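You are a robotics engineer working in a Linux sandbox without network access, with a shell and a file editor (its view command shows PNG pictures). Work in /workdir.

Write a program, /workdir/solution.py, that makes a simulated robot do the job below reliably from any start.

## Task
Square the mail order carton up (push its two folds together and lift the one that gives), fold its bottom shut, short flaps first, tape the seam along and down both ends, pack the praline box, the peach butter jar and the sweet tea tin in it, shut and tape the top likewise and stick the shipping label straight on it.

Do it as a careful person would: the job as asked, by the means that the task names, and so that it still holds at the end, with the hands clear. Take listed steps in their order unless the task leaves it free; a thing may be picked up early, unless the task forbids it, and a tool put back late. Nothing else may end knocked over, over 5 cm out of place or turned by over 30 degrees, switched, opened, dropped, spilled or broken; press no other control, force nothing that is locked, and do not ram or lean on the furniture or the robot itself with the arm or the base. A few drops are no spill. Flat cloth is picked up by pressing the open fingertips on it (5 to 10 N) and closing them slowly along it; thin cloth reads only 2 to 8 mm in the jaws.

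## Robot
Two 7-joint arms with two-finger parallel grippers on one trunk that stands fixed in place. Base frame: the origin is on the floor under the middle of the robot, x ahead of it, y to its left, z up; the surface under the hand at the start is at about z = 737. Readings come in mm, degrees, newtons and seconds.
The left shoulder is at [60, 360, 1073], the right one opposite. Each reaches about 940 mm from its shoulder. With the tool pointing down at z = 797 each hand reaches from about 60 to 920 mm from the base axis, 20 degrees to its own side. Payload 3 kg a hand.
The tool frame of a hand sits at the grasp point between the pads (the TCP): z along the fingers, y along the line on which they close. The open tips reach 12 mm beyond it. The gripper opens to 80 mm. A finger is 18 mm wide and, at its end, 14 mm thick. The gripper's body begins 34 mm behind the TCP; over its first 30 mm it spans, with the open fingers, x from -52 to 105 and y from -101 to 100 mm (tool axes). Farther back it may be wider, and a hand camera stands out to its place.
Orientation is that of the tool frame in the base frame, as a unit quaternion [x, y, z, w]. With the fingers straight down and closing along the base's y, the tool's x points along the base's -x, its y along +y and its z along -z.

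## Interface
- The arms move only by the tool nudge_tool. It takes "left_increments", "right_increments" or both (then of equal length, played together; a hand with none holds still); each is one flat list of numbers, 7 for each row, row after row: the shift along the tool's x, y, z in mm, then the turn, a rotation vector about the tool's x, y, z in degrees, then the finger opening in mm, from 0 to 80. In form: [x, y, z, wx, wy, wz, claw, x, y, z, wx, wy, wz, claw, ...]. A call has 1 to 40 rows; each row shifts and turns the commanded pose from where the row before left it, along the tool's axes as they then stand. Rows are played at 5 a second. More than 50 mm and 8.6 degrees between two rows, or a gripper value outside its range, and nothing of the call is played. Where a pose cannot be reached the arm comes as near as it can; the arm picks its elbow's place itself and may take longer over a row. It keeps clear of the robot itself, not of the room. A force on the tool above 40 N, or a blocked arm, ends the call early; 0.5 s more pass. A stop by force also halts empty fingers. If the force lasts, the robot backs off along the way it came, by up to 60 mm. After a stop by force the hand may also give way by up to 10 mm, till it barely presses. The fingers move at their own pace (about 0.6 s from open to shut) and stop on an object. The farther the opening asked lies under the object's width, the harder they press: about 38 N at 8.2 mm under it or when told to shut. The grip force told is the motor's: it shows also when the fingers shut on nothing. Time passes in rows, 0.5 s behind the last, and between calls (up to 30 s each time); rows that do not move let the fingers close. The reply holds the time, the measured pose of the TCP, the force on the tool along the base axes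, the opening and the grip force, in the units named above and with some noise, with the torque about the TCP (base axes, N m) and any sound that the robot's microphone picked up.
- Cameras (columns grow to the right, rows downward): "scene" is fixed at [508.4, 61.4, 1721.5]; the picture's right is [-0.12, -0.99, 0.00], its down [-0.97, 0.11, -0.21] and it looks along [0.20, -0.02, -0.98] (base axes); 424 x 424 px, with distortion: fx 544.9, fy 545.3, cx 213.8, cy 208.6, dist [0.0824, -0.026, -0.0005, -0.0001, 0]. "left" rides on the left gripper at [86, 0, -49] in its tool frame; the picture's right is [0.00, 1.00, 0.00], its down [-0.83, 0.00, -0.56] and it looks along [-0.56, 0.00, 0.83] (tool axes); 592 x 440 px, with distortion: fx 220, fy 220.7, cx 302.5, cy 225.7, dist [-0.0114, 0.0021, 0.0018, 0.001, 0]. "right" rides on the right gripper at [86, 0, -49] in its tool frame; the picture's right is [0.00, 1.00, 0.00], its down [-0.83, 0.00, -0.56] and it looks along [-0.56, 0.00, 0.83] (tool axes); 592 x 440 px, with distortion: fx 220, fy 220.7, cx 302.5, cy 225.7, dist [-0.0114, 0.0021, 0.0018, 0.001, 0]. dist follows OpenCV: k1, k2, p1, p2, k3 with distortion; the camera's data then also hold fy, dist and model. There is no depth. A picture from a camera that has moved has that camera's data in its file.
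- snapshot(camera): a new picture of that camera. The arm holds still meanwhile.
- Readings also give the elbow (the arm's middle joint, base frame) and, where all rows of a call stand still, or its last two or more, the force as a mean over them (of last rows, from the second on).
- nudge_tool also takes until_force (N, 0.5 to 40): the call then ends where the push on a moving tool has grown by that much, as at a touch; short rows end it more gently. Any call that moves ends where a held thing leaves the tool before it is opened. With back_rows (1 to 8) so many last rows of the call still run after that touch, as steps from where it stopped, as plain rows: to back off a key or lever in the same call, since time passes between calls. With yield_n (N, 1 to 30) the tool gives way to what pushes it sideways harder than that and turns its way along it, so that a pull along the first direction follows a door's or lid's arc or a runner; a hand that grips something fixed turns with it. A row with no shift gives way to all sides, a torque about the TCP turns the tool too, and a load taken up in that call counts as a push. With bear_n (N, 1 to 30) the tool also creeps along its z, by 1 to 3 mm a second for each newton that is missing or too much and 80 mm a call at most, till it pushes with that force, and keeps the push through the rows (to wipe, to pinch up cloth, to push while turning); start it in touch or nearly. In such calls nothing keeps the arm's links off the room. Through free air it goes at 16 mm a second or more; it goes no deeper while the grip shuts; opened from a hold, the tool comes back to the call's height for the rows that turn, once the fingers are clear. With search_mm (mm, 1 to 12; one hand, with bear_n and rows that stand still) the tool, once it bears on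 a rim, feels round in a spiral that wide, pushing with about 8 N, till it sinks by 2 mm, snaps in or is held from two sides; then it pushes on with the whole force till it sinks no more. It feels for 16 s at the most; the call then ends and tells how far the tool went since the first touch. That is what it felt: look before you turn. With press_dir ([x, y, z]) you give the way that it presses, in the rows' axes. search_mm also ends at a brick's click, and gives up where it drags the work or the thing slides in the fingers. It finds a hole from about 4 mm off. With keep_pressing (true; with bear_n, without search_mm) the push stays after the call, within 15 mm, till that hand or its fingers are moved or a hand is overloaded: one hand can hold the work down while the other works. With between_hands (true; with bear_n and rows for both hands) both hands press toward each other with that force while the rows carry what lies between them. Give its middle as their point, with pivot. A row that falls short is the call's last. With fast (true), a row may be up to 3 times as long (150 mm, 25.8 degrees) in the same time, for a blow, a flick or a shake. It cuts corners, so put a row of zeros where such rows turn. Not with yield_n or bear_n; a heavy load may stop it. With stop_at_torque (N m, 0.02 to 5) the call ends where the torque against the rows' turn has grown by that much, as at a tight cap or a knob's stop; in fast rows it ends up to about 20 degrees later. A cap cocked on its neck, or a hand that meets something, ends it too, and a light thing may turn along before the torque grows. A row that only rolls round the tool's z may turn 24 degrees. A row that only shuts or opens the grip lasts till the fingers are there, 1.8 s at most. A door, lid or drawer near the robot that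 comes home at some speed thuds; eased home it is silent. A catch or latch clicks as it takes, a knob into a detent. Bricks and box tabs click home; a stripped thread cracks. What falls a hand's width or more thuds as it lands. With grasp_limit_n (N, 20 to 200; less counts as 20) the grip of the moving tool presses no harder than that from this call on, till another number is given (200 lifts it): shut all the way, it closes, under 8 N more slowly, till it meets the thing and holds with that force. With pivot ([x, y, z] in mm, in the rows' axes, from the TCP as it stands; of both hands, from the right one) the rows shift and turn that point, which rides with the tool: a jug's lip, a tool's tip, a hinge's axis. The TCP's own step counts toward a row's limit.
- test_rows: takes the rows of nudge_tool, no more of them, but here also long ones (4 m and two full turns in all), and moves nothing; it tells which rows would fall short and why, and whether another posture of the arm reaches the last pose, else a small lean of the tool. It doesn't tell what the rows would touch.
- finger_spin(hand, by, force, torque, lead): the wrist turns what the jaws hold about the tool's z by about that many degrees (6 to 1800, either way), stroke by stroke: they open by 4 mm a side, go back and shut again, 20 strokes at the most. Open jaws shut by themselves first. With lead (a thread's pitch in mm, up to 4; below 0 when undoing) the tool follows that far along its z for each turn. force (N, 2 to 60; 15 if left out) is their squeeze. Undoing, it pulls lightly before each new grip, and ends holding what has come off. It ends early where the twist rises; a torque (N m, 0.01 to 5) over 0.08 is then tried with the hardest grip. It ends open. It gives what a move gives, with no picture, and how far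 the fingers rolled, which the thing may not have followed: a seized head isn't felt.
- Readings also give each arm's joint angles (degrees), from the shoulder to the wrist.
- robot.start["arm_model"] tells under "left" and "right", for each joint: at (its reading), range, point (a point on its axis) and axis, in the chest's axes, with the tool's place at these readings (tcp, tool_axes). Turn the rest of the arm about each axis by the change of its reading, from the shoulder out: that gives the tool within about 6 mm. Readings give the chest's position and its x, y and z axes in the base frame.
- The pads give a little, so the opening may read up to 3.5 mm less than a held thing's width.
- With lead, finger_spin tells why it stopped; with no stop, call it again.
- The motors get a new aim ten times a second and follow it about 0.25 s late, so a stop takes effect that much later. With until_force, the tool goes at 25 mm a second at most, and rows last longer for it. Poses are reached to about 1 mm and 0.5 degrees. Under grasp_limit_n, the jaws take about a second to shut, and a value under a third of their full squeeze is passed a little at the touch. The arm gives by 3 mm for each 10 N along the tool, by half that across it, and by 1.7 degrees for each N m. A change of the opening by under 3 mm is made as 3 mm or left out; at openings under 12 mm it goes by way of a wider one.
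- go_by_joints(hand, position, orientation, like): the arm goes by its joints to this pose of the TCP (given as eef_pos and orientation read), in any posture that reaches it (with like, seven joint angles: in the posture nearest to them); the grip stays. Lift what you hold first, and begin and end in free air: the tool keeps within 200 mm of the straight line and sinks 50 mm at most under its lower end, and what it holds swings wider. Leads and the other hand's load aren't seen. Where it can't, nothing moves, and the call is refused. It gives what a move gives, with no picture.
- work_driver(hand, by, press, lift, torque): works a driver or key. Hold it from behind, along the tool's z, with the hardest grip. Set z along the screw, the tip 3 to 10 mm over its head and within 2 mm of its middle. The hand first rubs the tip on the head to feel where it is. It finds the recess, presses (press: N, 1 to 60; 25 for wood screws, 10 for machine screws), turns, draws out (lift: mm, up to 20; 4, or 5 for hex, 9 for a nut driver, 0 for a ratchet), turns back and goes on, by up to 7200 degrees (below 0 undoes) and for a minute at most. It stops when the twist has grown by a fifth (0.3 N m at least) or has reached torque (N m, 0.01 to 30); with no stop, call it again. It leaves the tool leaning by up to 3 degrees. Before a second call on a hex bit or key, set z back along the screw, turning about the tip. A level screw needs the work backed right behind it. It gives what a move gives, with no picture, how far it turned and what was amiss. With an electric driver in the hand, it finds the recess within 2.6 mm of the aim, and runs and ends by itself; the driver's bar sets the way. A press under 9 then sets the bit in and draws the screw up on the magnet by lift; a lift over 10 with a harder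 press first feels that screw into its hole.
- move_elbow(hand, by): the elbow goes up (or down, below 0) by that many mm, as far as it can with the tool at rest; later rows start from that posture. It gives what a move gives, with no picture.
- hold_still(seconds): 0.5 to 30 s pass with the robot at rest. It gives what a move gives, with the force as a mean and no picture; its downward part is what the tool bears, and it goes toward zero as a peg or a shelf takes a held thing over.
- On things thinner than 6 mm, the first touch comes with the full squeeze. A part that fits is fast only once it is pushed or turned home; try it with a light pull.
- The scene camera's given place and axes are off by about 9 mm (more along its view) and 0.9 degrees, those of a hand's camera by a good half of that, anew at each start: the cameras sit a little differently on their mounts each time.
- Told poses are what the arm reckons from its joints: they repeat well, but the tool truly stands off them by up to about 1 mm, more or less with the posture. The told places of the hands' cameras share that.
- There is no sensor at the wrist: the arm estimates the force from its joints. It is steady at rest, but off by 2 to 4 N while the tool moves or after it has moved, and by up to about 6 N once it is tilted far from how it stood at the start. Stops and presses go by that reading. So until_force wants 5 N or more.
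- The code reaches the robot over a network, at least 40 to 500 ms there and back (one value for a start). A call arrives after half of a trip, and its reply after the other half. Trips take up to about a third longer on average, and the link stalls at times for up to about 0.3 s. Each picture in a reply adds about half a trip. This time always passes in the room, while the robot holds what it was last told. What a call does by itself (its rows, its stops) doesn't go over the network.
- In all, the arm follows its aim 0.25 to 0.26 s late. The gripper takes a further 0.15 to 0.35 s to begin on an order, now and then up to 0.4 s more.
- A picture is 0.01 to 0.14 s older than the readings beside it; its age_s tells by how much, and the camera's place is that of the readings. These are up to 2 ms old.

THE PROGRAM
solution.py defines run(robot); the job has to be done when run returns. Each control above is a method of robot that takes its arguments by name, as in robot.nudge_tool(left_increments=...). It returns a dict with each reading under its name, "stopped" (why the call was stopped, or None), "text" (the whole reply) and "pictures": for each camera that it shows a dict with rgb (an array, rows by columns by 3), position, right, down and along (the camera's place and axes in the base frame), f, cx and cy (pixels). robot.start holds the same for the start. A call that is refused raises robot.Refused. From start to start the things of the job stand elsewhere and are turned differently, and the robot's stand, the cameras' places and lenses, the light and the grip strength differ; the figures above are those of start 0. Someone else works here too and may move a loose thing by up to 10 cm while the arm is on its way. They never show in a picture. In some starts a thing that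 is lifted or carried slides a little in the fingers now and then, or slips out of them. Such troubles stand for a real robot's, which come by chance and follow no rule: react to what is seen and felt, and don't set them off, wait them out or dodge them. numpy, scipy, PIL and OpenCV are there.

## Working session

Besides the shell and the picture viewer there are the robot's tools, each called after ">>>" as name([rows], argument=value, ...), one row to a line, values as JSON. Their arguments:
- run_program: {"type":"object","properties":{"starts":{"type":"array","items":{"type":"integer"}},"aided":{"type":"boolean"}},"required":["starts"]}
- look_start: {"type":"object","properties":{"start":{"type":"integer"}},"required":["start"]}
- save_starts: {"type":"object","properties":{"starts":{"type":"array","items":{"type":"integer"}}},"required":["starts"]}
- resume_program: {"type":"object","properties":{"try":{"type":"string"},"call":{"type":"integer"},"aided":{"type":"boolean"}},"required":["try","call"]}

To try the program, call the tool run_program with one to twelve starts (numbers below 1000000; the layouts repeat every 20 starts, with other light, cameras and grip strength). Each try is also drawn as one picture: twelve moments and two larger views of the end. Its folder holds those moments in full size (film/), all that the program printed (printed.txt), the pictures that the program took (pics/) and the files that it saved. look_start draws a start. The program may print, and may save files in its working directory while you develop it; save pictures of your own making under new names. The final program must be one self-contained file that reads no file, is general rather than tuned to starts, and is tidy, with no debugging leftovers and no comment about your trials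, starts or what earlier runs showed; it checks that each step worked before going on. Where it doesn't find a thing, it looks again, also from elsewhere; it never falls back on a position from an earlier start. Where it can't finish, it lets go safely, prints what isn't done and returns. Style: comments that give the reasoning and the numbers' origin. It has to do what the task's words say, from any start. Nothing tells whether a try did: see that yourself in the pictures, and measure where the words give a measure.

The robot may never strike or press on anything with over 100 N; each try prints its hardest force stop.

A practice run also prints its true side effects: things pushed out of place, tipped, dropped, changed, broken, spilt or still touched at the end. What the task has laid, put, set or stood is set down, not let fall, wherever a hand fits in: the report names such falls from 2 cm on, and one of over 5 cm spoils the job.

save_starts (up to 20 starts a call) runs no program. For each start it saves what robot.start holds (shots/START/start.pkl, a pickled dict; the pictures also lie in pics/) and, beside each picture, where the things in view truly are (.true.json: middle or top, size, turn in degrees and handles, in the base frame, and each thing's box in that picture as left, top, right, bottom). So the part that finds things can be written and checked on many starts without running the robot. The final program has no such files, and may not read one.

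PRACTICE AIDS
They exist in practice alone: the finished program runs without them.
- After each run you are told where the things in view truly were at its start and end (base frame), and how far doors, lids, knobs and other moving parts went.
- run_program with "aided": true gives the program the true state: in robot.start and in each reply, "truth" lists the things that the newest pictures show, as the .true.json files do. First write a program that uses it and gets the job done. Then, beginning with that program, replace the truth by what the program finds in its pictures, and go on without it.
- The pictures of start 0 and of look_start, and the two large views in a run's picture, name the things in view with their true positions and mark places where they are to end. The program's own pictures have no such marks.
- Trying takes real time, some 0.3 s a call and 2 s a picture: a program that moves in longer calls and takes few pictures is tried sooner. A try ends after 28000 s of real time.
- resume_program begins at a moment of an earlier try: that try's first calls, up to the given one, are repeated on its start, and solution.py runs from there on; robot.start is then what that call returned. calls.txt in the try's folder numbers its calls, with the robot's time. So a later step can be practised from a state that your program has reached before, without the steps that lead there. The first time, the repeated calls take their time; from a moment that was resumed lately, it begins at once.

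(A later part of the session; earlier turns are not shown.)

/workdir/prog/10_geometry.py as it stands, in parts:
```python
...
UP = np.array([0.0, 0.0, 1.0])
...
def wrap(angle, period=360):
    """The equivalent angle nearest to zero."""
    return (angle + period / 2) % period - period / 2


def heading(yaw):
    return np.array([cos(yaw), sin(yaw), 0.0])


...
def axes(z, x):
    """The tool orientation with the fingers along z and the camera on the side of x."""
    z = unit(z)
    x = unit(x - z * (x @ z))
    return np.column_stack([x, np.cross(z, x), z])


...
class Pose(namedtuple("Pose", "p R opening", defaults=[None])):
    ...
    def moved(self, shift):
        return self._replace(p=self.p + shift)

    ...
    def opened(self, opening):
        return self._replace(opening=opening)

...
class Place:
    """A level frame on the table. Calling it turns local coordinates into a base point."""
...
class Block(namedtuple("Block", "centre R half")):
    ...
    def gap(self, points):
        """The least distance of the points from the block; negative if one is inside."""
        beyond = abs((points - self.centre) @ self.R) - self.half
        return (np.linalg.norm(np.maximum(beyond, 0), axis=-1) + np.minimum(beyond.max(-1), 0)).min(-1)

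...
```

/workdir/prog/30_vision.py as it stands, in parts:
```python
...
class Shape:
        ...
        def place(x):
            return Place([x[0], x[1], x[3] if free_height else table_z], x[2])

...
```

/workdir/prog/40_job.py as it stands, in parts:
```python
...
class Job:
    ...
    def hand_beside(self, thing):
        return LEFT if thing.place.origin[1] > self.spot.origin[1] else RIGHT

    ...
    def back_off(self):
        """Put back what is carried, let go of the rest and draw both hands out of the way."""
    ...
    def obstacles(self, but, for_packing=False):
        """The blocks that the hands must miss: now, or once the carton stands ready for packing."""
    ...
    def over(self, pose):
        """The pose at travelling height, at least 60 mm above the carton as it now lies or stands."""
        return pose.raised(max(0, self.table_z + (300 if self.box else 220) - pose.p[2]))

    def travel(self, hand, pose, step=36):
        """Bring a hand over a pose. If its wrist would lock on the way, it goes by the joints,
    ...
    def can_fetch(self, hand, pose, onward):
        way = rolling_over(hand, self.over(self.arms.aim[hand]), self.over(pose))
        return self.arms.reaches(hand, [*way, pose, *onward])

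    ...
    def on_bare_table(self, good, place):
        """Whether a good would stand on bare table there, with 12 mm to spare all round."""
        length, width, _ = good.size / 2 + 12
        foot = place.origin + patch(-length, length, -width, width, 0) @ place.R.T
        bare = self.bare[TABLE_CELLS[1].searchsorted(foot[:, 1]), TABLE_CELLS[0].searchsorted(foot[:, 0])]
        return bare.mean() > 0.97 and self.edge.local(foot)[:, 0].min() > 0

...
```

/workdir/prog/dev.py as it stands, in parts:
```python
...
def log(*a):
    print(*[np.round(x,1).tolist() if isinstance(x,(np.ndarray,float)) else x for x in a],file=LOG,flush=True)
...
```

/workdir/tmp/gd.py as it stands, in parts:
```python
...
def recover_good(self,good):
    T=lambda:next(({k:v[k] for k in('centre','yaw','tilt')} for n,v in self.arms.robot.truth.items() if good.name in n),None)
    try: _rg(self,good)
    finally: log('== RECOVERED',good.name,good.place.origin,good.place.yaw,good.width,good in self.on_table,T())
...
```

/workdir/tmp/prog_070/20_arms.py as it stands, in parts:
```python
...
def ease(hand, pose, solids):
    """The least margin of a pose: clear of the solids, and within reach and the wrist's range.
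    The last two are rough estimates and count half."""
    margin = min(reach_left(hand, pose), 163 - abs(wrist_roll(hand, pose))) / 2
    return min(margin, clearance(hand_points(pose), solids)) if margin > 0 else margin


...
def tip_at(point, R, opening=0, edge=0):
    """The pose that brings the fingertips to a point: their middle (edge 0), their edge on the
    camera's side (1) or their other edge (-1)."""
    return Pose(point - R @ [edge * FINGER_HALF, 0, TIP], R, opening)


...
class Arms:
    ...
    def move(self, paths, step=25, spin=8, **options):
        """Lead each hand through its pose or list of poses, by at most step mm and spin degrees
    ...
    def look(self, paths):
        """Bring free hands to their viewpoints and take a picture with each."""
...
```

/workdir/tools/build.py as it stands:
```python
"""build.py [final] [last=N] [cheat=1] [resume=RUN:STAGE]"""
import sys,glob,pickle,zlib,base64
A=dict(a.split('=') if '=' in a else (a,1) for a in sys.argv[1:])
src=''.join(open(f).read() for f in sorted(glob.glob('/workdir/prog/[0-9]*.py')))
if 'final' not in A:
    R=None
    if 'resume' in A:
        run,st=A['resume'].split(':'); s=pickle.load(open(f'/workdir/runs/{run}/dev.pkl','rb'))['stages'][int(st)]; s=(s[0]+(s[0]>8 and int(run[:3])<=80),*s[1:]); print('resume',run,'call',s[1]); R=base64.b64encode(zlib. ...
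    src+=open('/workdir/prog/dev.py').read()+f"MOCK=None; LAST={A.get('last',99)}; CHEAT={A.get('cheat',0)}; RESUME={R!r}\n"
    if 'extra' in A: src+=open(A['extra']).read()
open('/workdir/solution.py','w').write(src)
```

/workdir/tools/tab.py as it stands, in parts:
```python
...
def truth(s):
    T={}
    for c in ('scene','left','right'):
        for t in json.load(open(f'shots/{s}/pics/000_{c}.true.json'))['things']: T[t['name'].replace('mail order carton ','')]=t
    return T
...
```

>>> run_program(starts=[200,201,203,204,205,208], aided=true)

```text
start 200: the program ran to its end; ended at 1314 s after 814 calls; force stops 0; side effects: none; picture: runs/083_start200/film.png
truly, at the start (base frame, mm): praline box middle [664.0, 274.0, 767.0], turned -36.0 degrees; mail order carton inside top [691.0, 16.0, 821.0], turned -108.0 degrees; peach butter jar middle [596.0, -358.0, 780.0], turned -73.0 degrees; sweet tea tin middle [669.0, 162.0, 781.0], turned 84.0 degrees; shipping label middle [783.0, 249.0, 822.0], turned -105.0 degrees; mail order carton back bottom flap middle [609.0, -105.0, 758.0], turned to 0.0 degrees (shut 90.0, open 0.0); mail order carton right bottom flap middle [604.0, -135.0, 751.0], turned to -0.0 degrees (shut 90.0, open 0.0); mail order carton back wall middle [691.0, -131.0, 758.0], turned to 178.0 degrees (shut 90.0, open 0.0); mail order carton front bottom flap middle [651.0, 28.0, 749.0], turned to 0.0 degrees (shut 90.0, open 0.0); mail order carton left bottom flap middle [664.0, 56.0, 755.0], turned to 0.0 degrees (shut 90.0, open 0.0); mail order carton back top flap middle [774.0, -157.0, 758.0], turned to 0.0 degrees (shut 90.0, open 0.0); mail order carton left wall middle [743.0, 31.0, 755.0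], turned to 2.0 degrees (shut 90.0, open 0.0); mail order carton front top flap middle [816.0, -24.0, 749.0], turned to 0.0 degrees (shut 90.0, open 0.0); mail order carton left top flap middle [821.0, 6.0, 755.0], turned to 0.0 degrees (shut 90.0, open 0.0); red tape gun middle [757.0, -391.0, 776.0], turned 30.0 degrees
truly, at the end (base frame, mm): mail order carton middle [646.0, -86.0, 799.0], turned 172.0 degrees; praline box middle [683.0, -19.0, 774.0], turned 173.0 degrees; mail order carton inside top [656.0, -15.0, 755.0], turned 172.0 degrees; peach butter jar middle [596.0, -40.0, 787.0], turned -168.0 degrees; sweet tea tin middle [605.0, 28.0, 788.0], turned -98.0 degrees; shipping label middle [783.0, 249.0, 822.0], turned -105.0 degrees; mail order carton front top flap middle [642.0, -118.0, 865.0], turned to -65.7 degrees (shut 90.0, open 0.0); mail order carton back top flap middle [670.0, 89.0, 865.0], turned to -66.0 degrees (shut 90.0, open 0.0); mail order carton right top flap middle [526.0, 2.0, 867.0], turned to -54.4 degrees (shut 90.0, open 0.0); mail order carton left top flap middle [756.0, -28.0, 882.0], turned to 1.2 degrees (shut 90.0, open 0.0); mail order carton back wall middle [665.0, 57.0, 799.0], turned to 90.2 degrees (shut 90.0, open 0.0); mail order carton right wall middle [555.0, -1.0, 799.0], turned to 89.8 degrees (shut 90.0, open 0.0); mail order carton left wall middle [757.0, -28.0, 799.0], turned to 89.8 degrees (shut 90.0, open 0.0); mail order carton front bottom flap middle [651.0, -51.0, 749.0], turned to 90.1 degrees (shut 90.0, open 0.0); mail order carton back bottom flap middle [661.0, 21.0, 749.0], turned to 90.1 degrees (shut 90.0, open 0.0); mail order carton right bottom flap middle [590.0, -6.0, 753.0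], turned to 89.8 degrees (shut 90.0, open 0.0)
truly, parts that move: mail order carton back bottom flap turns from 90 (shut) to 0 (open) degrees: 0 at the start, -2.5 to 90.3 on the way, 90.1 at the end; mail order carton right bottom flap turns from 90 (shut) to 0 (open) degrees: -0 at the start, -0 to 100.4 on the way, 89.8 at the end; mail order carton back wall turns from 90 (shut) to 0 (open) degrees: 178 at the start, 45 to 178 on the way, 90.2 at the end; mail order carton front bottom flap turns from 90 (shut) to 0 (open) degrees: 0 at the start, -1.2 to 90.3 on the way, 90.1 at the end; mail order carton left bottom flap turns from 90 (shut) to 0 (open) degrees: 0 at the start, 0 to 101.6 on the way, 89.8 at the end; mail order carton back top flap turns from 90 (shut) to 0 (open) degrees: 0 at the start, -115.8 to 3.9 on the way, -66 at the end; mail order carton left wall turns from 90 (shut) to 0 (open) degrees: 2 at the start, 2 to 135 on the way, 89.8 at the end; mail order carton front top flap turns from 90 (shut) to 0 (open) degrees: 0 at the start, -115.4 to 2.1 on the way, -65.7 at the end
Trying to make room for the carton: it has slipped out of the left hand.
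Trying to make room for the carton: it has slipped out of the right hand.
Trying to make room for the carton: it has slipped out of the left hand.
Trying to pack the goods: it has slipped out of the left hand.
Trying to pack the goods: it has slipped out of the right hand.
Trying to pack the goods: it has slipped out of the left hand.

start 201: the program ran to its end; ended at 258 s after 191 calls; force stops 0; side effects: mo jar was dropped, not set down; peach butter jar was let fall 9 cm into its place; picture: runs/083_start201/film.png
truly, at the start (base frame, mm): mail order carton middle [709.0, -55.0, 748.0], turned -94.0 degrees; praline box middle [729.0, 164.0, 767.0], turned -61.0 degrees; mail order carton inside top [665.0, -52.0, 820.0], turned -94.0 degrees; peach butter jar middle [605.0, -369.0, 780.0], turned -84.0 degrees; sweet tea tin middle [617.0, 191.0, 780.0], turned -99.0 degrees; shipping label middle [832.0, 143.0, 822.0], turned -94.0 degrees; mail order carton back bottom flap middle [615.0, -189.0, 757.0], turned to 0.0 degrees (shut 90.0, open 0.0); mail order carton back wall middle [701.0, -194.0, 757.0], turned to 178.0 degrees (shut 90.0, open 0.0); label feeder middle [863.0, 141.0, 784.0], turned -94.0 degrees; red tape gun middle [739.0, -443.0, 776.0], turned 6.0 degrees; mail order carton back top flap middle [787.0, -200.0, 757.0], turned to 0.0 degrees (shut 90.0, open 0.0); mail order carton left bottom flap middle [629.0, -20.0, 755.0], turned to 0.0 degrees (shut 90.0, open 0.0); mail order carton left wall middle [711.0, -25.0, 755.0], turned to 2.0 degrees (shut 90.0, open 0.0); mail order carton front bottom flap middle [623.0, -49.0, 748.0], turned to 0.0 degrees (shut 90.0, open 0.0); mail order carton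 left top flap middle [794.0, -30.0, 755.0], turned to 0.0 degrees (shut 90.0, open 0.0); mail order carton front top flap middle [796.0, -60.0, 748.0], turned to 0.0 degrees (shut 90.0, open 0.0)
truly, at the end (base frame, mm): mail order carton middle [709.0, -55.0, 748.0], turned -94.0 degrees; praline box middle [729.0, 164.0, 767.0], turned -61.0 degrees; mail order carton inside top [665.0, -52.0, 820.0], turned -94.0 degrees; peach butter jar middle [664.0, -403.0, 773.0], turned -120.0 degrees; sweet tea tin middle [622.0, 224.0, 780.0], turned -99.0 degrees; shipping label middle [832.0, 143.0, 822.0], turned -94.0 degrees; mail order carton right bottom flap middle [617.0, -219.0, 751.0], turned to -0.0 degrees (shut 90.0, open 0.0); mail order carton back bottom flap middle [615.0, -189.0, 757.0], turned to 0.0 degrees (shut 90.0, open 0.0); mail order carton right wall middle [699.0, -225.0, 751.0], turned to 2.0 degrees (shut 90.0, open 0.0); mail order carton back wall middle [701.0, -194.0, 757.0], turned to 178.0 degrees (shut 90.0, open 0.0); mail order carton left bottom flap middle [629.0, -20.0, 755.0], turned to 0.0 degrees (shut 90.0, open 0.0); red tape gun middle [739.0, -443.0, 776.0], turned 6.0 degrees; mail order carton right top flap middle [781.0, -230.0, 751.0], turned to -0.0 degrees (shut 90.0, open 0.0); mail order carton back top flap middle [787.0, -200.0, 757.0], turned to 0.0 degrees (shut 90.0, open 0.0); mail order carton front bottom flap middle [623.0, -49.0, 748.0], turned to 0.0 degrees (shut 90.0, open 0.0); mail order carton left wall middle [711.0, -25.0, 755.0], turned to 2.0 degrees (shut 90.0, open 0.0)
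truly, parts that move: mail order carton back bottom flap turns from 90 (shut) to 0 (open) degrees: 0 at the start, 0 to 0 on the way, 0 at the end; mail order carton back wall turns from 90 (shut) to 0 (open) degrees: 178 at the start, 178 to 178 on the way, 178 at the end; mail order carton back top flap turns from 90 (shut) to 0 (open) degrees: 0 at the start, 0 to 0 on the way, 0 at the end; mail order carton left bottom flap turns from 90 (shut) to 0 (open) degrees: 0 at the start, 0 to 0 on the way, 0 at the end; mail order carton left wall turns from 90 (shut) to 0 (open) degrees: 2 at the start, 2 to 2 on the way, 2 at the end; mail order carton front bottom flap turns from 90 (shut) to 0 (open) degrees: 0 at the start, 0 to 0 on the way, 0 at the end; mail order carton left top flap turns from 90 (shut) to 0 (open) degrees: 0 at the start, 0 to 0 on the way, 0 at the end; mail order carton front top flap turns from 90 (shut) to 0 (open) degrees: 0 at the start, 0 to 0 on the way, 0 at the end
Trying to make room for the carton: it has slipped out of the left hand.
Trying to make room for the carton: it has slipped out of the right hand.
Trying to make room for the carton: the peach butter jar cannot be stood up where it lies.
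Trying to make room for the carton: the peach butter jar cannot be stood up where it lies.

start 203: the program ran to its end; ended at 1146 s after 662 calls; force stops 0; side effects: mo jar broken; mo jar was dropped, not set down; peach butter jar was let fall 6074 cm into its place; picture: runs/083_start203/film.png
truly, at the start (base frame, mm): mail order carton middle [730.0, 55.0, 748.0], turned -87.0 degrees; praline box middle [730.0, 305.0, 766.0], turned 59.0 degrees; mail order carton inside top [686.0, 52.0, 820.0], turned -87.0 degrees; peach butter jar middle [663.0, -269.0, 779.0], turned -77.0 degrees; sweet tea tin middle [623.0, 329.0, 780.0], turned -46.0 degrees; shipping label middle [829.0, 266.0, 821.0], turned -87.0 degrees; mail order carton back bottom flap middle [652.0, -90.0, 757.0], turned to 0.0 degrees (shut 90.0, open 0.0); mail order carton back wall middle [738.0, -85.0, 757.0], turned to 178.0 degrees (shut 90.0, open 0.0); red tape gun middle [805.0, -328.0, 775.0], turned 13.0 degrees; mail order carton back top flap middle [824.0, -80.0, 757.0], turned to 0.0 degrees (shut 90.0, open 0.0); mail order carton front bottom flap middle [644.0, 50.0, 748.0], turned to 0.0 degrees (shut 90.0, open 0.0); mail order carton left bottom flap middle [646.0, 80.0, 754.0], turned to 0.0 degrees (shut 90.0, open 0.0); mail order carton left wall middle [729.0, 85.0, 754.0], turned to 2.0 degrees (shut 90.0, open 0.0)
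truly, at the end (base frame, mm): mail order carton middle [671.0, -61.0, 799.0], turned 174.0 degrees; praline box middle [703.0, 7.0, 773.0], turned -6.0 degrees; mail order carton inside top [679.0, 10.0, 754.0], turned 174.0 degrees; peach butter jar middle [-5995.0, -4303.0, -59962.0], turned 26.0 degrees; sweet tea tin middle [623.0, 329.0, 780.0], turned -46.0 degrees; shipping label middle [829.0, 266.0, 821.0], turned -87.0 degrees; mail order carton front top flap middle [668.0, -93.0, 864.0], turned to -65.9 degrees (shut 90.0, open 0.0); mail order carton back top flap middle [690.0, 114.0, 864.0], turned to -66.5 degrees (shut 90.0, open 0.0); mail order carton right top flap middle [549.0, 25.0, 866.0], turned to -54.3 degrees (shut 90.0, open 0.0); mail order carton back wall middle [687.0, 82.0, 799.0], turned to 90.2 degrees (shut 90.0, open 0.0); mail order carton right wall middle [578.0, 22.0, 799.0], turned to 89.8 degrees (shut 90.0, open 0.0); mail order carton left top flap middle [780.0, 0.0, 881.0], turned to 0.8 degrees (shut 90.0, open 0.0); mail order carton front bottom flap middle [675.0, -25.0, 748.0], turned to 90.1 degrees (shut 90.0, open 0.0); mail order carton back bottom flap middle [683.0, 46.0, 748.0], turned to 90.1 degrees (shut 90.0, open 0.0); label feeder middle [860.0, 267.0, 784.0], turned -87.0 degrees; mail order carton right bottom flap middle [613.0, 18.0, 752.0], turned to 89.8 degrees (shut 90.0, open 0.0)
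truly, parts that move: mail order carton back bottom flap turns from 90 (shut) to 0 (open) degrees: 0 at the start, -1.5 to 90.3 on the way, 90.1 at the end; mail order carton back wall turns from 90 (shut) to 0 (open) degrees: 178 at the start, 45.2 to 178 on the way, 90.2 at the end; mail order carton back top flap turns from 90 (shut) to 0 (open) degrees: 0 at the start, -116.5 to 7.6 on the way, -66.5 at the end; mail order carton front bottom flap turns from 90 (shut) to 0 (open) degrees: 0 at the start, -0.7 to 90.3 on the way, 90.1 at the end; mail order carton left bottom flap turns from 90 (shut) to 0 (open) degrees: 0 at the start, 0 to 101.1 on the way, 89.8 at the end; mail order carton left wall turns from 90 (shut) to 0 (open) degrees: 2 at the start, 2 to 134.8 on the way, 89.8 at the end; mail order carton left top flap turns from 90 (shut) to 0 (open) degrees: 0 at the start, -1.4 to 3.1 on the way, 0.8 at the end; mail order carton front top flap turns from 90 (shut) to 0 (open) degrees: 0 at the start, -115.7 to 1.4 on the way, -65.9 at the end
Trying to make room for the carton: it has slipped out of the right hand.
Trying to make room for the carton: it has slipped out of the left hand.
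Trying to pack the goods: it has slipped out of the left hand.
Trying to pack the goods: it has slipped out of the right hand.
Trying to pack the goods: the peach butter jar cannot be found.
Trying to pack the goods: the peach butter jar cannot be found.

start 204: the program ran to its end; ended at 1445 s after 774 calls; force stops 0; side effects: none; picture: runs/083_start204/film.png
truly, at the start (base frame, mm): mail order carton middle [676.0, 11.0, 735.0], turned -72.0 degrees; praline box middle [616.0, 284.0, 753.0], turned 143.0 degrees; mail order carton inside top [634.0, -3.0, 806.0], turned -72.0 degrees; peach butter jar middle [633.0, -285.0, 766.0], turned -60.0 degrees; sweet tea tin middle [613.0, 180.0, 766.0], turned -162.0 degrees; shipping label middle [749.0, 266.0, 808.0], turned -74.0 degrees; label feeder middle [779.0, 274.0, 770.0], turned -74.0 degrees; mail order carton back bottom flap middle [637.0, -149.0, 744.0], turned to 0.0 degrees (shut 90.0, open 0.0); mail order carton right bottom flap middle [650.0, -176.0, 737.0], turned to -0.0 degrees (shut 90.0, open 0.0); mail order carton back wall middle [719.0, -123.0, 744.0], turned to 178.0 degrees (shut 90.0, open 0.0); mail order carton left wall middle [667.0, 39.0, 741.0], turned to 2.0 degrees (shut 90.0, open 0.0); mail order carton right wall middle [728.0, -151.0, 737.0], turned to 2.0 degrees (shut 90.0, open 0.0); mail order carton left bottom flap middle [589.0, 14.0, 741.0], turned to 0.0 degrees (shut 90.0, open 0.0); mail order carton left top flap middle [745.0, 64.0, 741.0], turned to 0.0 degrees (shut 90.0, open 0.0); mail order carton front bottom flap middle [594.0, -16.0, 735.0], turned to 0.0 degrees (shut 90.0, open 0.0); mail order carton back top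 flap middle [801.0, -96.0, 744.0], turned to 0.0 degrees (shut 90.0, open 0.0)
truly, at the end (base frame, mm): mail order carton middle [626.0, -84.0, 785.0], turned -175.0 degrees; praline box middle [647.0, -7.0, 760.0], turned 5.0 degrees; mail order carton inside top [620.0, -13.0, 741.0], turned -175.0 degrees; peach butter jar middle [564.0, -50.0, 773.0], turned 122.0 degrees; sweet tea tin middle [565.0, 19.0, 774.0], turned -85.0 degrees; shipping label middle [749.0, 266.0, 808.0], turned -74.0 degrees; mail order carton back top flap middle [611.0, 92.0, 850.0], turned to -67.2 degrees (shut 90.0, open 0.0); mail order carton front top flap middle [628.0, -117.0, 851.0], turned to -65.9 degrees (shut 90.0, open 0.0); mail order carton right top flap middle [489.0, -23.0, 853.0], turned to -54.1 degrees (shut 90.0, open 0.0); mail order carton left top flap middle [720.0, -4.0, 868.0], turned to 1.5 degrees (shut 90.0, open 0.0); mail order carton back wall middle [613.0, 59.0, 785.0], turned to 90.2 degrees (shut 90.0, open 0.0); mail order carton right wall middle [518.0, -21.0, 785.0], turned to 89.8 degrees (shut 90.0, open 0.0); mail order carton left wall middle [721.0, -4.0, 785.0], turned to 89.8 degrees (shut 90.0, open 0.0); mail order carton back bottom flap middle [616.0, 24.0, 735.0], turned to 90.1 degrees (shut 90.0, open 0.0); mail order carton front bottom flap middle [623.0, -48.0, 735.0], turned to 90.1 degrees (shut 90.0, open 0.0); mail order carton right bottom flap middle [554.0, -18.0, 738.0], turned to 89.7 degrees (shut 90.0, open 0.0)
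truly, parts that move: mail order carton back bottom flap turns from 90 (shut) to 0 (open) degrees: 0 at the start, -1.5 to 90.3 on the way, 90.1 at the end; mail order carton right bottom flap turns from 90 (shut) to 0 (open) degrees: -0 at the start, -0 to 99.9 on the way, 89.7 at the end; mail order carton back wall turns from 90 (shut) to 0 (open) degrees: 178 at the start, 45 to 178 on the way, 90.2 at the end; mail order carton left wall turns from 90 (shut) to 0 (open) degrees: 2 at the start, 2 to 135 on the way, 89.8 at the end; mail order carton right wall turns from 90 (shut) to 0 (open) degrees: 2 at the start, 2 to 135 on the way, 89.8 at the end; mail order carton left bottom flap turns from 90 (shut) to 0 (open) degrees: 0 at the start, 0 to 101.2 on the way, 89.7 at the end; mail order carton left top flap turns from 90 (shut) to 0 (open) degrees: 0 at the start, -1.1 to 4.8 on the way, 1.5 at the end; mail order carton front bottom flap turns from 90 (shut) to 0 (open) degrees: 0 at the start, -0.3 to 90.3 on the way, 90.1 at the end
Trying to make room for the carton: it has slipped out of the left hand.
Trying to make room for the carton: it has slipped out of the right hand.
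Trying to make room for the carton: it has slipped out of the left hand.
Trying to pack the goods: it has slipped out of the left hand.
Trying to pack the goods: it has slipped out of the right hand.
Trying to pack the goods: it has slipped out of the left hand.

start 205: the program ran to its end; ended at 1268 s after 737 calls; force stops 0; side effects: mo jar broken; mo jar was dropped, not set down; picture: runs/083_start205/film.png
truly, at the start (base frame, mm): mail order carton middle [658.0, 35.0, 750.0], turned -88.0 degrees; praline box middle [711.0, 241.0, 768.0], turned -26.0 degrees; mail order carton inside top [614.0, 33.0, 822.0], turned -88.0 degrees; peach butter jar middle [675.0, -259.0, 781.0], turned -88.0 degrees; sweet tea tin middle [605.0, 257.0, 782.0], turned 162.0 degrees; shipping label middle [815.0, 241.0, 823.0], turned -84.0 degrees; mail order carton back bottom flap middle [578.0, -108.0, 759.0], turned to 0.0 degrees (shut 90.0, open 0.0); mail order carton back wall middle [664.0, -105.0, 759.0], turned to 178.0 degrees (shut 90.0, open 0.0); mail order carton front bottom flap middle [572.0, 32.0, 750.0], turned to 0.0 degrees (shut 90.0, open 0.0); mail order carton back top flap middle [750.0, -101.0, 759.0], turned to 0.0 degrees (shut 90.0, open 0.0); mail order carton left bottom flap middle [574.0, 62.0, 756.0], turned to 0.0 degrees (shut 90.0, open 0.0); red tape gun middle [730.0, -347.0, 777.0], turned 14.0 degrees; mail order carton left wall middle [657.0, 65.0, 756.0], turned to 2.0 degrees (shut 90.0, open 0.0); mail order carton front top flap middle [744.0, 39.0, 750.0], turned to 0.0 degrees (shut 90.0, open 0.0); mail order carton left top flap middle [739.0, 69.0, 756.0], turned to 0.0 degrees (shut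 90.0, open 0.0)
truly, at the end (base frame, mm): mail order carton middle [619.0, -52.0, 801.0], turned -178.0 degrees; praline box middle [644.0, 20.0, 775.0], turned 2.0 degrees; mail order carton inside top [616.0, 20.0, 756.0], turned -178.0 degrees; peach butter jar middle [-6221.0, -4060.0, -59987.0], turned -25.0 degrees; sweet tea tin middle [609.0, 280.0, 782.0], turned 162.0 degrees; shipping label middle [815.0, 241.0, 823.0], turned -84.0 degrees; mail order carton back top flap middle [613.0, 124.0, 866.0], turned to -66.2 degrees (shut 90.0, open 0.0); mail order carton front top flap middle [620.0, -84.0, 866.0], turned to -65.9 degrees (shut 90.0, open 0.0); mail order carton right top flap middle [485.0, 16.0, 868.0], turned to -54.9 degrees (shut 90.0, open 0.0); mail order carton back wall middle [614.0, 92.0, 801.0], turned to 90.2 degrees (shut 90.0, open 0.0); mail order carton left top flap middle [717.0, 23.0, 883.0], turned to 1.5 degrees (shut 90.0, open 0.0); mail order carton right wall middle [515.0, 17.0, 801.0], turned to 89.8 degrees (shut 90.0, open 0.0); mail order carton back bottom flap middle [615.0, 56.0, 750.0], turned to 90.1 degrees (shut 90.0, open 0.0); mail order carton front bottom flap middle [618.0, -16.0, 750.0], turned to 90.1 degrees (shut 90.0, open 0.0); red tape gun middle [726.0, -349.0, 777.0], turned 9.0 degrees; mail order carton right bottom flap middle [550.0, 18.0, 754.0], turned to 89.8 degrees (shut 90.0, open 0.0)
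truly, parts that move: mail order carton back bottom flap turns from 90 (shut) to 0 (open) degrees: 0 at the start, -1.5 to 90.3 on the way, 90.1 at the end; mail order carton back wall turns from 90 (shut) to 0 (open) degrees: 178 at the start, 45 to 178 on the way, 90.2 at the end; mail order carton front bottom flap turns from 90 (shut) to 0 (open) degrees: 0 at the start, -1.8 to 90.3 on the way, 90.1 at the end; mail order carton back top flap turns from 90 (shut) to 0 (open) degrees: 0 at the start, -115.8 to 3.5 on the way, -66.2 at the end; mail order carton left bottom flap turns from 90 (shut) to 0 (open) degrees: 0 at the start, 0 to 100.5 on the way, 89.8 at the end; mail order carton left wall turns from 90 (shut) to 0 (open) degrees: 2 at the start, 2 to 135 on the way, 89.8 at the end; mail order carton front top flap turns from 90 (shut) to 0 (open) degrees: 0 at the start, -115.6 to 2 on the way, -65.9 at the end; mail order carton left top flap turns from 90 (shut) to 0 (open) degrees: 0 at the start, -0.3 to 3.2 on the way, 1.5 at the end
Trying to make room for the carton: it has slipped out of the left hand.
Trying to make room for the carton: it has slipped out of the right hand.
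Trying to make room for the carton: it has slipped out of the left hand.
Trying to pack the goods: it has slipped out of the left hand.
Trying to pack the goods: it has slipped out of the right hand.
Trying to pack the goods: the peach butter jar cannot be found.
Trying to pack the goods: the peach butter jar cannot be found.

start 208: the program ran to its end; ended at 1231 s after 649 calls; force stops 0; side effects: mo jar broken; mo jar was dropped, not set down; picture: runs/083_start208/film.png
truly, at the start (base frame, mm): mail order carton middle [706.0, -15.0, 733.0], turned -92.0 degrees; praline box middle [689.0, 283.0, 751.0], turned -7.0 degrees; mail order carton inside top [661.0, -14.0, 805.0], turned -92.0 degrees; peach butter jar middle [621.0, -304.0, 764.0], turned -63.0 degrees; sweet tea tin middle [682.0, 153.0, 765.0], turned 124.0 degrees; shipping label middle [830.0, 188.0, 806.0], turned -88.0 degrees; mail order carton back bottom flap middle [614.0, -152.0, 742.0], turned to 0.0 degrees (shut 90.0, open 0.0); mail order carton back wall middle [701.0, -155.0, 742.0], turned to 178.0 degrees (shut 90.0, open 0.0); mail order carton front bottom flap middle [619.0, -12.0, 733.0], turned to 0.0 degrees (shut 90.0, open 0.0); mail order carton back top flap middle [787.0, -158.0, 742.0], turned to 0.0 degrees (shut 90.0, open 0.0); mail order carton left bottom flap middle [624.0, 18.0, 739.0], turned to 0.0 degrees (shut 90.0, open 0.0); mail order carton left wall middle [707.0, 15.0, 739.0], turned to 2.0 degrees (shut 90.0, open 0.0); mail order carton front top flap middle [792.0, -18.0, 733.0], turned to 0.0 degrees (shut 90.0, open 0.0); red tape gun middle [714.0, -440.0, 760.0], turned -1.0 degrees; mail order carton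 left top flap middle [789.0, 12.0, 739.0], turned to 0.0 degrees (shut 90.0, open 0.0); label feeder middle [861.0, 189.0, 769.0], turned -88.0 degrees
truly, at the end (base frame, mm): mail order carton middle [619.0, -91.0, 783.0], turned 174.0 degrees; praline box middle [652.0, -24.0, 758.0], turned 175.0 degrees; mail order carton inside top [626.0, -20.0, 739.0], turned 174.0 degrees; peach butter jar middle [-6509.0, -3556.0, -59998.0], turned 6.0 degrees; sweet tea tin middle [801.0, 314.0, 765.0], turned 135.0 degrees; shipping label middle [830.0, 188.0, 806.0], turned -88.0 degrees; mail order carton front top flap middle [615.0, -124.0, 848.0], turned to -66.6 degrees (shut 90.0, open 0.0); mail order carton back top flap middle [637.0, 84.0, 849.0], turned to -66.2 degrees (shut 90.0, open 0.0); mail order carton right top flap middle [495.0, -6.0, 850.0], turned to -55.5 degrees (shut 90.0, open 0.0); mail order carton back wall middle [633.0, 52.0, 783.0], turned to 90.4 degrees (shut 90.0, open 0.0); mail order carton right wall middle [525.0, -9.0, 783.0], turned to 89.6 degrees (shut 90.0, open 0.0); mail order carton left top flap middle [727.0, -30.0, 866.0], turned to 0.3 degrees (shut 90.0, open 0.0); mail order carton front bottom flap middle [623.0, -56.0, 733.0], turned to 90.1 degrees (shut 90.0, open 0.0); mail order carton back bottom flap middle [629.0, 16.0, 733.0], turned to 90.1 degrees (shut 90.0, open 0.0); mail order carton right bottom flap middle [560.0, -13.0, 737.0], turned to 89.8 degrees (shut 90.0, open 0.0); red tape gun middle [708.0, -435.0, 760.0], turned -2.0 degrees
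truly, parts that move: mail order carton back bottom flap turns from 90 (shut) to 0 (open) degrees: 0 at the start, -1.5 to 90.3 on the way, 90.1 at the end; mail order carton back wall turns from 90 (shut) to 0 (open) degrees: 178 at the start, 45 to 178 on the way, 90.4 at the end; mail order carton front bottom flap turns from 90 (shut) to 0 (open) degrees: 0 at the start, -0.7 to 90.3 on the way, 90.1 at the end; mail order carton back top flap turns from 90 (shut) to 0 (open) degrees: 0 at the start, -115.5 to 3.4 on the way, -66.2 at the end; mail order carton left bottom flap turns from 90 (shut) to 0 (open) degrees: 0 at the start, 0 to 102.1 on the way, 89.7 at the end; mail order carton left wall turns from 90 (shut) to 0 (open) degrees: 2 at the start, 2 to 135 on the way, 89.6 at the end; mail order carton front top flap turns from 90 (shut) to 0 (open) degrees: 0 at the start, -116.1 to 1.6 on the way, -66.6 at the end; mail order carton left top flap turns from 90 (shut) to 0 (open) degrees: 0 at the start, -1.9 to 2.9 on the way, 0.3 at the end
Trying to make room for the carton: it has slipped out of the left hand.
Trying to make room for the carton: it has slipped out of the right hand.
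Trying to pack the goods: it has slipped out of the left hand.
Trying to pack the goods: it has slipped out of the right hand.
Trying to pack the goods: the peach butter jar cannot be stood up where it lies.
Trying to pack the goods: the peach butter jar cannot be found.
```

```bash
cd /workdir && for s in 200 201 203 204 205 208; do echo "--- $s"; grep -A0 -E "^== (DROP|RECOV|TROUBLE|GAVE|DONE)|^   at" runs/083_start$s/log.txt | grep -v "slipped" | cut -c1-170 | sed 's/np.float64//g'; done
```

```text
--- 200
== DROP ('sweet tea tin', 'set_aside') 2
--
   at [-7.4, 180.9, 154.2]
--
== RECOVERED praline box [663.7, 273.1, 747.6] 144.2 47 True {'centre': [664.0, 274.0, 767.0], 'yaw': -36.0, 'tilt': 0}
--
== RECOVERED peach butter jar [595.1, -357.4, 747.6] -2.0 47 True {'centre': [596.0, -358.0, 780.0], 'yaw': -73.0, 'tilt': 0}
--
== RECOVERED sweet tea tin [671.2, 161.6, 747.6] 84.6 47 True {'centre': [671.0, 161.0, 781.0], 'yaw': 84.0, 'tilt': 0}
--
== DROP ('peach butter jar', 'set_aside') 2
--
   at [-50.9, -404.7, 77.7]
--
== RECOVERED praline box [663.9, 273.4, 747.3] 144.3 47 True {'centre': [664.0, 274.0, 767.0], 'yaw': -36.0, 'tilt': 0}
--
== RECOVERED peach butter jar [588.2, -397.7, 747.3] -2.0 47 True {'centre': [589.0, -399.0, 780.0], 'yaw': -72.0, 'tilt': 0}
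--
== RECOVERED sweet tea tin [700.5, 354.5, 747.3] 84.7 47 True {'centre': [700.0, 355.0, 781.0], 'yaw': 84.0, 'tilt': 0}
--
== DROP ('praline box', 'set_aside') 1
--
   at [-1.6, 283.0, 64.8]
--
== RECOVERED praline box [664.0, 272.3, 747.3] 147.9 47 True {'centre': [664.0, 272.0, 767.0], 'yaw': -32.0, 'tilt': 0}
--
== RECOVERED peach butter jar [585.6, -419.0, 747.3] -2.0 47 True {'centre': [586.0, -420.0, 780.0], 'yaw': -72.0, 'tilt': 0}
--
== RECOVERED sweet tea tin [700.4, 354.8, 747.3] 84.6 47 True {'centre': [700.0, 355.0, 781.0], 'yaw': 84.0, 'tilt': 0}
--
== DROP ('praline box', 'pack_good') 4
--
   at [-50.6, 285.1, 129.1]
--
== RECOVERED praline box [663.2, 267.2, 746.6] 177.6 47 True {'centre': [663.0, 267.0, 767.0], 'yaw': -2.0, 'tilt': 0}
--
== RECOVERED peach butter jar [585.3, -419.5, 746.6] -2.0 47 True {'centre': [586.0, -420.0, 780.0], 'yaw': -72.0, 'tilt': 0}
--
== RECOVERED sweet tea tin [700.4, 354.5, 746.6] 85.0 47 True {'centre': [700.0, 355.0, 781.0], 'yaw': 84.0, 'tilt': 0}
--
== DROP ('peach butter jar', 'pack_good') 3
--
   at [-49.5, -404.8, 125.9]
--
== RECOVERED peach butter jar [586.0, -420.2, 746.6] -2.0 47 True {'centre': [586.0, -421.0, 780.0], 'yaw': -72.0, 'tilt': 0}
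--
== RECOVERED sweet tea tin [700.4, 354.8, 746.6] 84.4 47 True {'centre': [700.0, 355.0, 781.0], 'yaw': 84.0, 'tilt': 0}
--
== DROP ('sweet tea tin', 'pack_good') 12
--
   at [-12.0, 255.9, 224.8]
--
== RECOVERED sweet tea tin [634.7, 269.2, 746.6] 278.7 47 True {'centre': [635.0, 269.0, 781.0], 'yaw': -170.0, 'tilt': 0}
--
== DONE
--- 201
== DROP ('sweet tea tin', 'set_aside') 4
--
   at [-50.1, 270.5, 61.0]
--
== RECOVERED praline box [727.6, 164.8, 748.7] 118.8 47 True {'centre': [729.0, 164.0, 767.0], 'yaw': -61.0, 'tilt': 0}
--
== RECOVERED peach butter jar [604.8, -369.6, 748.7] 0.5 47 True {'centre': [605.0, -369.0, 780.0], 'yaw': -84.0, 'tilt': 0}
--
== RECOVERED sweet tea tin [620.7, 224.3, 748.7] 82.7 47 True {'centre': [622.0, 224.0, 780.0], 'yaw': -99.0, 'tilt': 0}
--
== DROP ('peach butter jar', 'set_aside') 4
--
   at [-31.0, -360.9, 151.9]
--
== RECOVERED praline box [728.0, 165.1, 747.6] 119.1 47 True {'centre': [729.0, 164.0, 767.0], 'yaw': -61.0, 'tilt': 0}
--
== RECOVERED peach butter jar [665.6, -403.1, 747.6] 328.6 47 True {'centre': [664.0, -403.0, 773.0], 'yaw': -120.0, 'tilt': 90}
== TROUBLE Trouble('the peach butter jar cannot be stood up where it lies') ['recover:1240', 'recover_good:2466', 'recover_good:1257', 'stand_up:1285', 'take:1355', 'choo
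--
== RECOVERED praline box [728.1, 165.2, 747.6] 119.0 47 True {'centre': [729.0, 164.0, 767.0], 'yaw': -61.0, 'tilt': 0}
--
== RECOVERED peach butter jar [664.9, -403.3, 747.6] 330.4 47 True {'centre': [664.0, -403.0, 773.0], 'yaw': -120.0, 'tilt': 90}
== TROUBLE Trouble('the peach butter jar cannot be stood up where it lies') ['recover:1240', 'recover_good:2466', 'recover_good:1257', 'stand_up:1285', 'take:1355', 'choo
== GAVE UP make room for the carton
--- 203
== DROP ('peach butter jar', 'set_aside') 2
--
   at [5.1, -263.9, 153.0]
--
== RECOVERED praline box [730.5, 305.0, 747.1] 58.5 47 True {'centre': [730.0, 305.0, 766.0], 'yaw': 59.0, 'tilt': 0}
--
== RECOVERED peach butter jar [664.2, -269.2, 747.1] 0.4 47 True {'centre': [664.0, -269.0, 779.0], 'yaw': -77.0, 'tilt': 0}
--
== RECOVERED sweet tea tin [624.1, 328.9, 747.1] 43.1 47 True {'centre': [623.0, 329.0, 780.0], 'yaw': -46.0, 'tilt': 0}
--
== DROP ('praline box', 'set_aside') 1
--
   at [15.2, 295.5, 120.8]
--
== RECOVERED praline box [731.3, 304.8, 747.0] 58.6 47 True {'centre': [730.0, 305.0, 766.0], 'yaw': 59.0, 'tilt': 0}
--
== RECOVERED peach butter jar [652.2, -441.1, 747.0] 0.4 47 True {'centre': [652.0, -441.0, 779.0], 'yaw': -77.0, 'tilt': 0}
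--
== RECOVERED sweet tea tin [624.0, 328.8, 747.0] 43.6 47 True {'centre': [623.0, 329.0, 780.0], 'yaw': -46.0, 'tilt': 0}
--
== DROP ('praline box', 'pack_good') 11
--
   at [11.6, 285.2, 206.5]
--
== RECOVERED praline box [710.7, 282.5, 746.5] 76.8 47 True {'centre': [710.0, 282.0, 766.0], 'yaw': 76.0, 'tilt': 0}
--
== RECOVERED peach butter jar [652.2, -440.5, 746.5] 0.4 47 True {'centre': [652.0, -441.0, 779.0], 'yaw': -77.0, 'tilt': 0}
--
== RECOVERED sweet tea tin [624.1, 329.0, 746.5] 43.7 47 True {'centre': [623.0, 329.0, 780.0], 'yaw': -46.0, 'tilt': 0}
--
== DROP ('peach butter jar', 'pack_good') 10
--
   at [2.4, -378.8, 222.9]
--
== RECOVERED peach butter jar [652.3, -441.0, 746.5] 0.4 47 True {'centre': [-5995.0, -4303.0, -59962.0], 'yaw': 26.0, 'tilt': 14}
== TROUBLE Trouble('the peach butter jar cannot be found') ['recover:1240', 'recover_good:2466', 'recover_good:1249', 'seek:1170']
--
== RECOVERED peach butter jar [652.3, -441.0, 746.5] 0.4 47 True {'centre': [-5995.0, -4303.0, -59962.0], 'yaw': 26.0, 'tilt': 14}
== TROUBLE Trouble('the peach butter jar cannot be found') ['recover:1240', 'recover_good:2466', 'recover_good:1249', 'seek:1170']
== GAVE UP pack the goods
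--- 204
== DROP ('sweet tea tin', 'set_aside') 3
--
   at [6.9, 217.1, 154.0]
--
== RECOVERED praline box [616.5, 283.7, 733.2] 143.3 47 True {'centre': [616.0, 284.0, 753.0], 'yaw': 143.0, 'tilt': 0}
--
== RECOVERED peach butter jar [632.6, -286.0, 733.2] -0.4 47 True {'centre': [633.0, -285.0, 766.0], 'yaw': -60.0, 'tilt': 0}
--
== RECOVERED sweet tea tin [616.3, 169.0, 733.2] 19.8 47 True {'centre': [616.0, 169.0, 766.0], 'yaw': -160.0, 'tilt': 0}
--
== DROP ('peach butter jar', 'set_aside') 1
--
   at [41.1, -266.0, 77.9]
--
== RECOVERED praline box [616.5, 283.8, 733.0] 143.4 47 True {'centre': [616.0, 284.0, 753.0], 'yaw': 143.0, 'tilt': 0}
--
== RECOVERED peach butter jar [653.9, -284.6, 733.0] -0.4 47 True {'centre': [654.0, -284.0, 766.0], 'yaw': -56.0, 'tilt': 0}
--
== RECOVERED sweet tea tin [668.5, 359.5, 733.0] 19.4 47 True {'centre': [668.0, 360.0, 766.0], 'yaw': -160.0, 'tilt': 0}
--
== DROP ('praline box', 'set_aside') 2
--
   at [-20.8, 313.1, 64.6]
--
== RECOVERED praline box [616.0, 282.1, 733.5] 154.1 47 True {'centre': [616.0, 282.0, 753.0], 'yaw': 154.0, 'tilt': 0}
--
== RECOVERED peach butter jar [809.7, -275.6, 733.5] 29.6 47 True {'centre': [810.0, -275.0, 766.0], 'yaw': -26.0, 'tilt': 0}
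--
== RECOVERED sweet tea tin [668.4, 359.6, 733.5] 19.4 47 True {'centre': [668.0, 360.0, 766.0], 'yaw': -160.0, 'tilt': 0}
--
== DROP ('praline box', 'pack_good') 6
--
   at [-12.0, 317.5, 176.5]
--
== RECOVERED praline box [615.6, 280.6, 733.4] 154.0 47 True {'centre': [615.0, 281.0, 753.0], 'yaw': 154.0, 'tilt': 0}
--
== RECOVERED peach butter jar [809.8, -275.8, 733.4] 29.6 47 True {'centre': [810.0, -275.0, 766.0], 'yaw': -26.0, 'tilt': 0}
--
== RECOVERED sweet tea tin [668.2, 359.6, 733.4] 19.0 47 True {'centre': [668.0, 360.0, 766.0], 'yaw': -160.0, 'tilt': 0}
--
== DROP ('peach butter jar', 'pack_good') 8
--
   at [162.1, -269.1, 139.7]
--
== RECOVERED peach butter jar [812.2, -274.6, 733.4] 29.6 47 True {'centre': [813.0, -274.0, 766.0], 'yaw': -27.0, 'tilt': 0}
--
== RECOVERED sweet tea tin [668.3, 359.6, 733.4] 19.1 47 True {'centre': [668.0, 360.0, 766.0], 'yaw': -160.0, 'tilt': 0}
--
== DROP ('sweet tea tin', 'pack_good') 9
--
   at [51.8, 334.3, 224.2]
--
== RECOVERED sweet tea tin [665.8, 353.0, 733.4] 19.1 47 True {'centre': [665.0, 354.0, 766.0], 'yaw': -160.0, 'tilt': 0}
--
== DONE
--- 205
== DROP ('sweet tea tin', 'set_aside') 3
--
   at [-20.0, 269.9, 71.3]
--
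== RECOVERED praline box [711.3, 240.6, 748.8] 154.2 47 True {'centre': [711.0, 241.0, 768.0], 'yaw': -26.0, 'tilt': 0}
--
== RECOVERED peach butter jar [675.5, -259.3, 748.8] -0.8 47 True {'centre': [675.0, -259.0, 781.0], 'yaw': -88.0, 'tilt': 0}
--
== RECOVERED sweet tea tin [609.8, 279.0, 748.8] 71.2 47 True {'centre': [609.0, 280.0, 782.0], 'yaw': 162.0, 'tilt': 0}
--
== DROP ('peach butter jar', 'set_aside') 2
--
   at [36.4, -272.2, 153.3]
--
== RECOVERED praline box [711.3, 240.9, 749.1] 154.2 47 True {'centre': [711.0, 241.0, 768.0], 'yaw': -26.0, 'tilt': 0}
--
== RECOVERED peach butter jar [674.7, -260.5, 749.1] -0.8 47 True {'centre': [675.0, -260.0, 781.0], 'yaw': -88.0, 'tilt': 0}
--
== RECOVERED sweet tea tin [609.7, 280.1, 749.1] 71.8 47 True {'centre': [609.0, 280.0, 782.0], 'yaw': 162.0, 'tilt': 0}
--
== DROP ('praline box', 'set_aside') 1
--
   at [50.4, 243.1, 120.8]
--
== RECOVERED praline box [710.8, 241.4, 748.8] 154.0 47 True {'centre': [711.0, 242.0, 768.0], 'yaw': -26.0, 'tilt': 0}
--
== RECOVERED peach butter jar [622.1, -467.7, 748.8] -0.8 47 True {'centre': [622.0, -468.0, 781.0], 'yaw': -88.0, 'tilt': 0}
--
== RECOVERED sweet tea tin [609.7, 279.7, 748.8] 72.0 47 True {'centre': [609.0, 280.0, 782.0], 'yaw': 162.0, 'tilt': 0}
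--
== DROP ('praline box', 'pack_good') 7
--
   at [68.2, 314.1, 201.1]
--
== RECOVERED praline box [671.6, 343.2, 748.6] 154.5 47 True {'centre': [671.0, 344.0, 768.0], 'yaw': -26.0, 'tilt': 0}
--
== RECOVERED peach butter jar [622.3, -467.8, 748.6] -0.8 47 True {'centre': [622.0, -468.0, 781.0], 'yaw': -88.0, 'tilt': 0}
--
== RECOVERED sweet tea tin [609.5, 279.6, 748.6] 71.9 47 True {'centre': [609.0, 280.0, 782.0], 'yaw': 162.0, 'tilt': 0}
--
== DROP ('peach butter jar', 'pack_good') 10
--
   at [-25.6, -413.5, 223.4]
--
== RECOVERED peach butter jar [621.6, -467.8, 748.6] -0.8 47 True {'centre': [-6221.0, -4060.0, -59987.0], 'yaw': -25.0, 'tilt': 82}
== TROUBLE Trouble('the peach butter jar cannot be found') ['recover:1240', 'recover_good:2466', 'recover_good:1249', 'seek:1170']
--
== RECOVERED peach butter jar [621.6, -467.8, 748.6] -0.8 47 True {'centre': [-6221.0, -4060.0, -59987.0], 'yaw': -25.0, 'tilt': 82}
== TROUBLE Trouble('the peach butter jar cannot be found') ['recover:1240', 'recover_good:2466', 'recover_good:1249', 'seek:1170']
== GAVE UP pack the goods
--- 208
== DROP ('sweet tea tin', 'set_aside') 3
--
   at [48.4, 207.9, 153.8]
--
== RECOVERED praline box [689.4, 283.0, 731.7] 173.0 47 True {'centre': [689.0, 283.0, 751.0], 'yaw': -7.0, 'tilt': 0}
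--
== RECOVERED peach butter jar [620.3, -303.8, 731.7] -0.4 47 True {'centre': [621.0, -304.0, 764.0], 'yaw': -63.0, 'tilt': 0}
--
== RECOVERED sweet tea tin [688.5, 153.2, 731.7] 43.9 47 True {'centre': [688.0, 154.0, 765.0], 'yaw': 134.0, 'tilt': 0}
--
== DROP ('peach butter jar', 'set_aside') 2
--
   at [4.8, -268.8, 152.7]
--
== RECOVERED praline box [689.5, 283.2, 731.5] 173.1 47 True {'centre': [689.0, 283.0, 751.0], 'yaw': -7.0, 'tilt': 0}
--
== RECOVERED peach butter jar [621.3, -301.9, 731.5] -0.4 47 True {'centre': [621.0, -302.0, 764.0], 'yaw': -63.0, 'tilt': 0}
--
== RECOVERED sweet tea tin [801.2, 313.4, 731.5] 45.6 47 True {'centre': [801.0, 314.0, 765.0], 'yaw': 135.0, 'tilt': 0}
--
== DROP ('praline box', 'pack_good') 4
--
   at [5.5, 319.9, 129.0]
--
== RECOVERED praline box [689.8, 283.6, 731.1] 172.9 47 True {'centre': [690.0, 284.0, 751.0], 'yaw': -7.0, 'tilt': 0}
--
== RECOVERED peach butter jar [580.4, -512.9, 731.1] -0.4 47 True {'centre': [580.0, -513.0, 764.0], 'yaw': -63.0, 'tilt': 0}
--
== RECOVERED sweet tea tin [801.4, 313.0, 731.1] 45.9 47 True {'centre': [801.0, 314.0, 765.0], 'yaw': 135.0, 'tilt': 0}
--
== DROP ('peach butter jar', 'pack_good') 10
--
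   at [-25.3, -420.9, 222.7]
--
== RECOVERED peach butter jar [809.0, 335.3, 731.1] 335.7 47 True {'centre': [-6509.0, -3556.0, -59998.0], 'yaw': 6.0, 'tilt': 70}
== TROUBLE Trouble('the peach butter jar cannot be stood up where it lies') ['recover:1240', 'recover_good:2466', 'recover_good:1257', 'stand_up:1285', 'take:1355', 'choo
--
== RECOVERED peach butter jar [809.0, 335.3, 731.1] 335.7 47 True {'centre': [-6509.0, -3556.0, -59998.0], 'yaw': 6.0, 'tilt': 70}
== TROUBLE Trouble('the peach butter jar cannot be found') ['recover:1240', 'recover_good:2466', 'recover_good:1249', 'seek:1170']
== GAVE UP pack the goods
```

```bash
cd /workdir && cat > tmp/h2.py <<'E'
def practise(self):
    spy=self.arms.robot; rng=np.random.default_rng(int(self.spot.origin[0]*1000)+spy.n)
    T=lambda good:next(({k:v[k] for k in('centre','yaw','tilt')} for n,v in spy.truth.items() if good.name in n),None)
    bad=set()
    for good in (self.tin,self.jar)*3:
        if good in bad: continue
        hand=self.hand_beside(good); solids=self.obstacles(good)
        for _ in range(200):
            a=good.place.yaw+90*rng.integers(4) if good is self.tin else rng.uniform(0,360); way=heading(a)
            start=tip_at(good.place(0,0,58)-42*way,axes(-UP,rng.choice([1,-1])*way),0); end=start.moved(50*way)
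            if self.on_bare_table(good,Place(good.place.origin+60*way,a)) and good.gap(solids,Place(good.place.origin+65*way,a))>5 and min(ease(hand,start,solids),ease(hand,end,solids))>3 and self.can_fetch(hand,start,[end]): break
        else: log('== NO PUSH',good.name); continue
        self.travel(hand,start); self.move({hand:start},15); self.move({hand:end},6); self.move({hand:self.over(end).opened(80)}); self.arms.look({hand:[]})
        log('== DROPPED',good.name,'way %.0f'%wrap(a),T(good))
        try: self.recover_good(good); log('== RECOVERED',T(good))
        except Exception as e:
            log('== TROUBLE',repr(e),[x.name for x in traceback.extract_tb(e.__traceback__)],T(good)); bad.add(good); self.back_off()
    raise KeyboardInterrupt
STEPS=STEPS[:2]+(('practise',practise),)
E
export OMP_NUM_THREADS=1; python tools/build.py extra=tmp/h2.py
```

```text
(no output)
```

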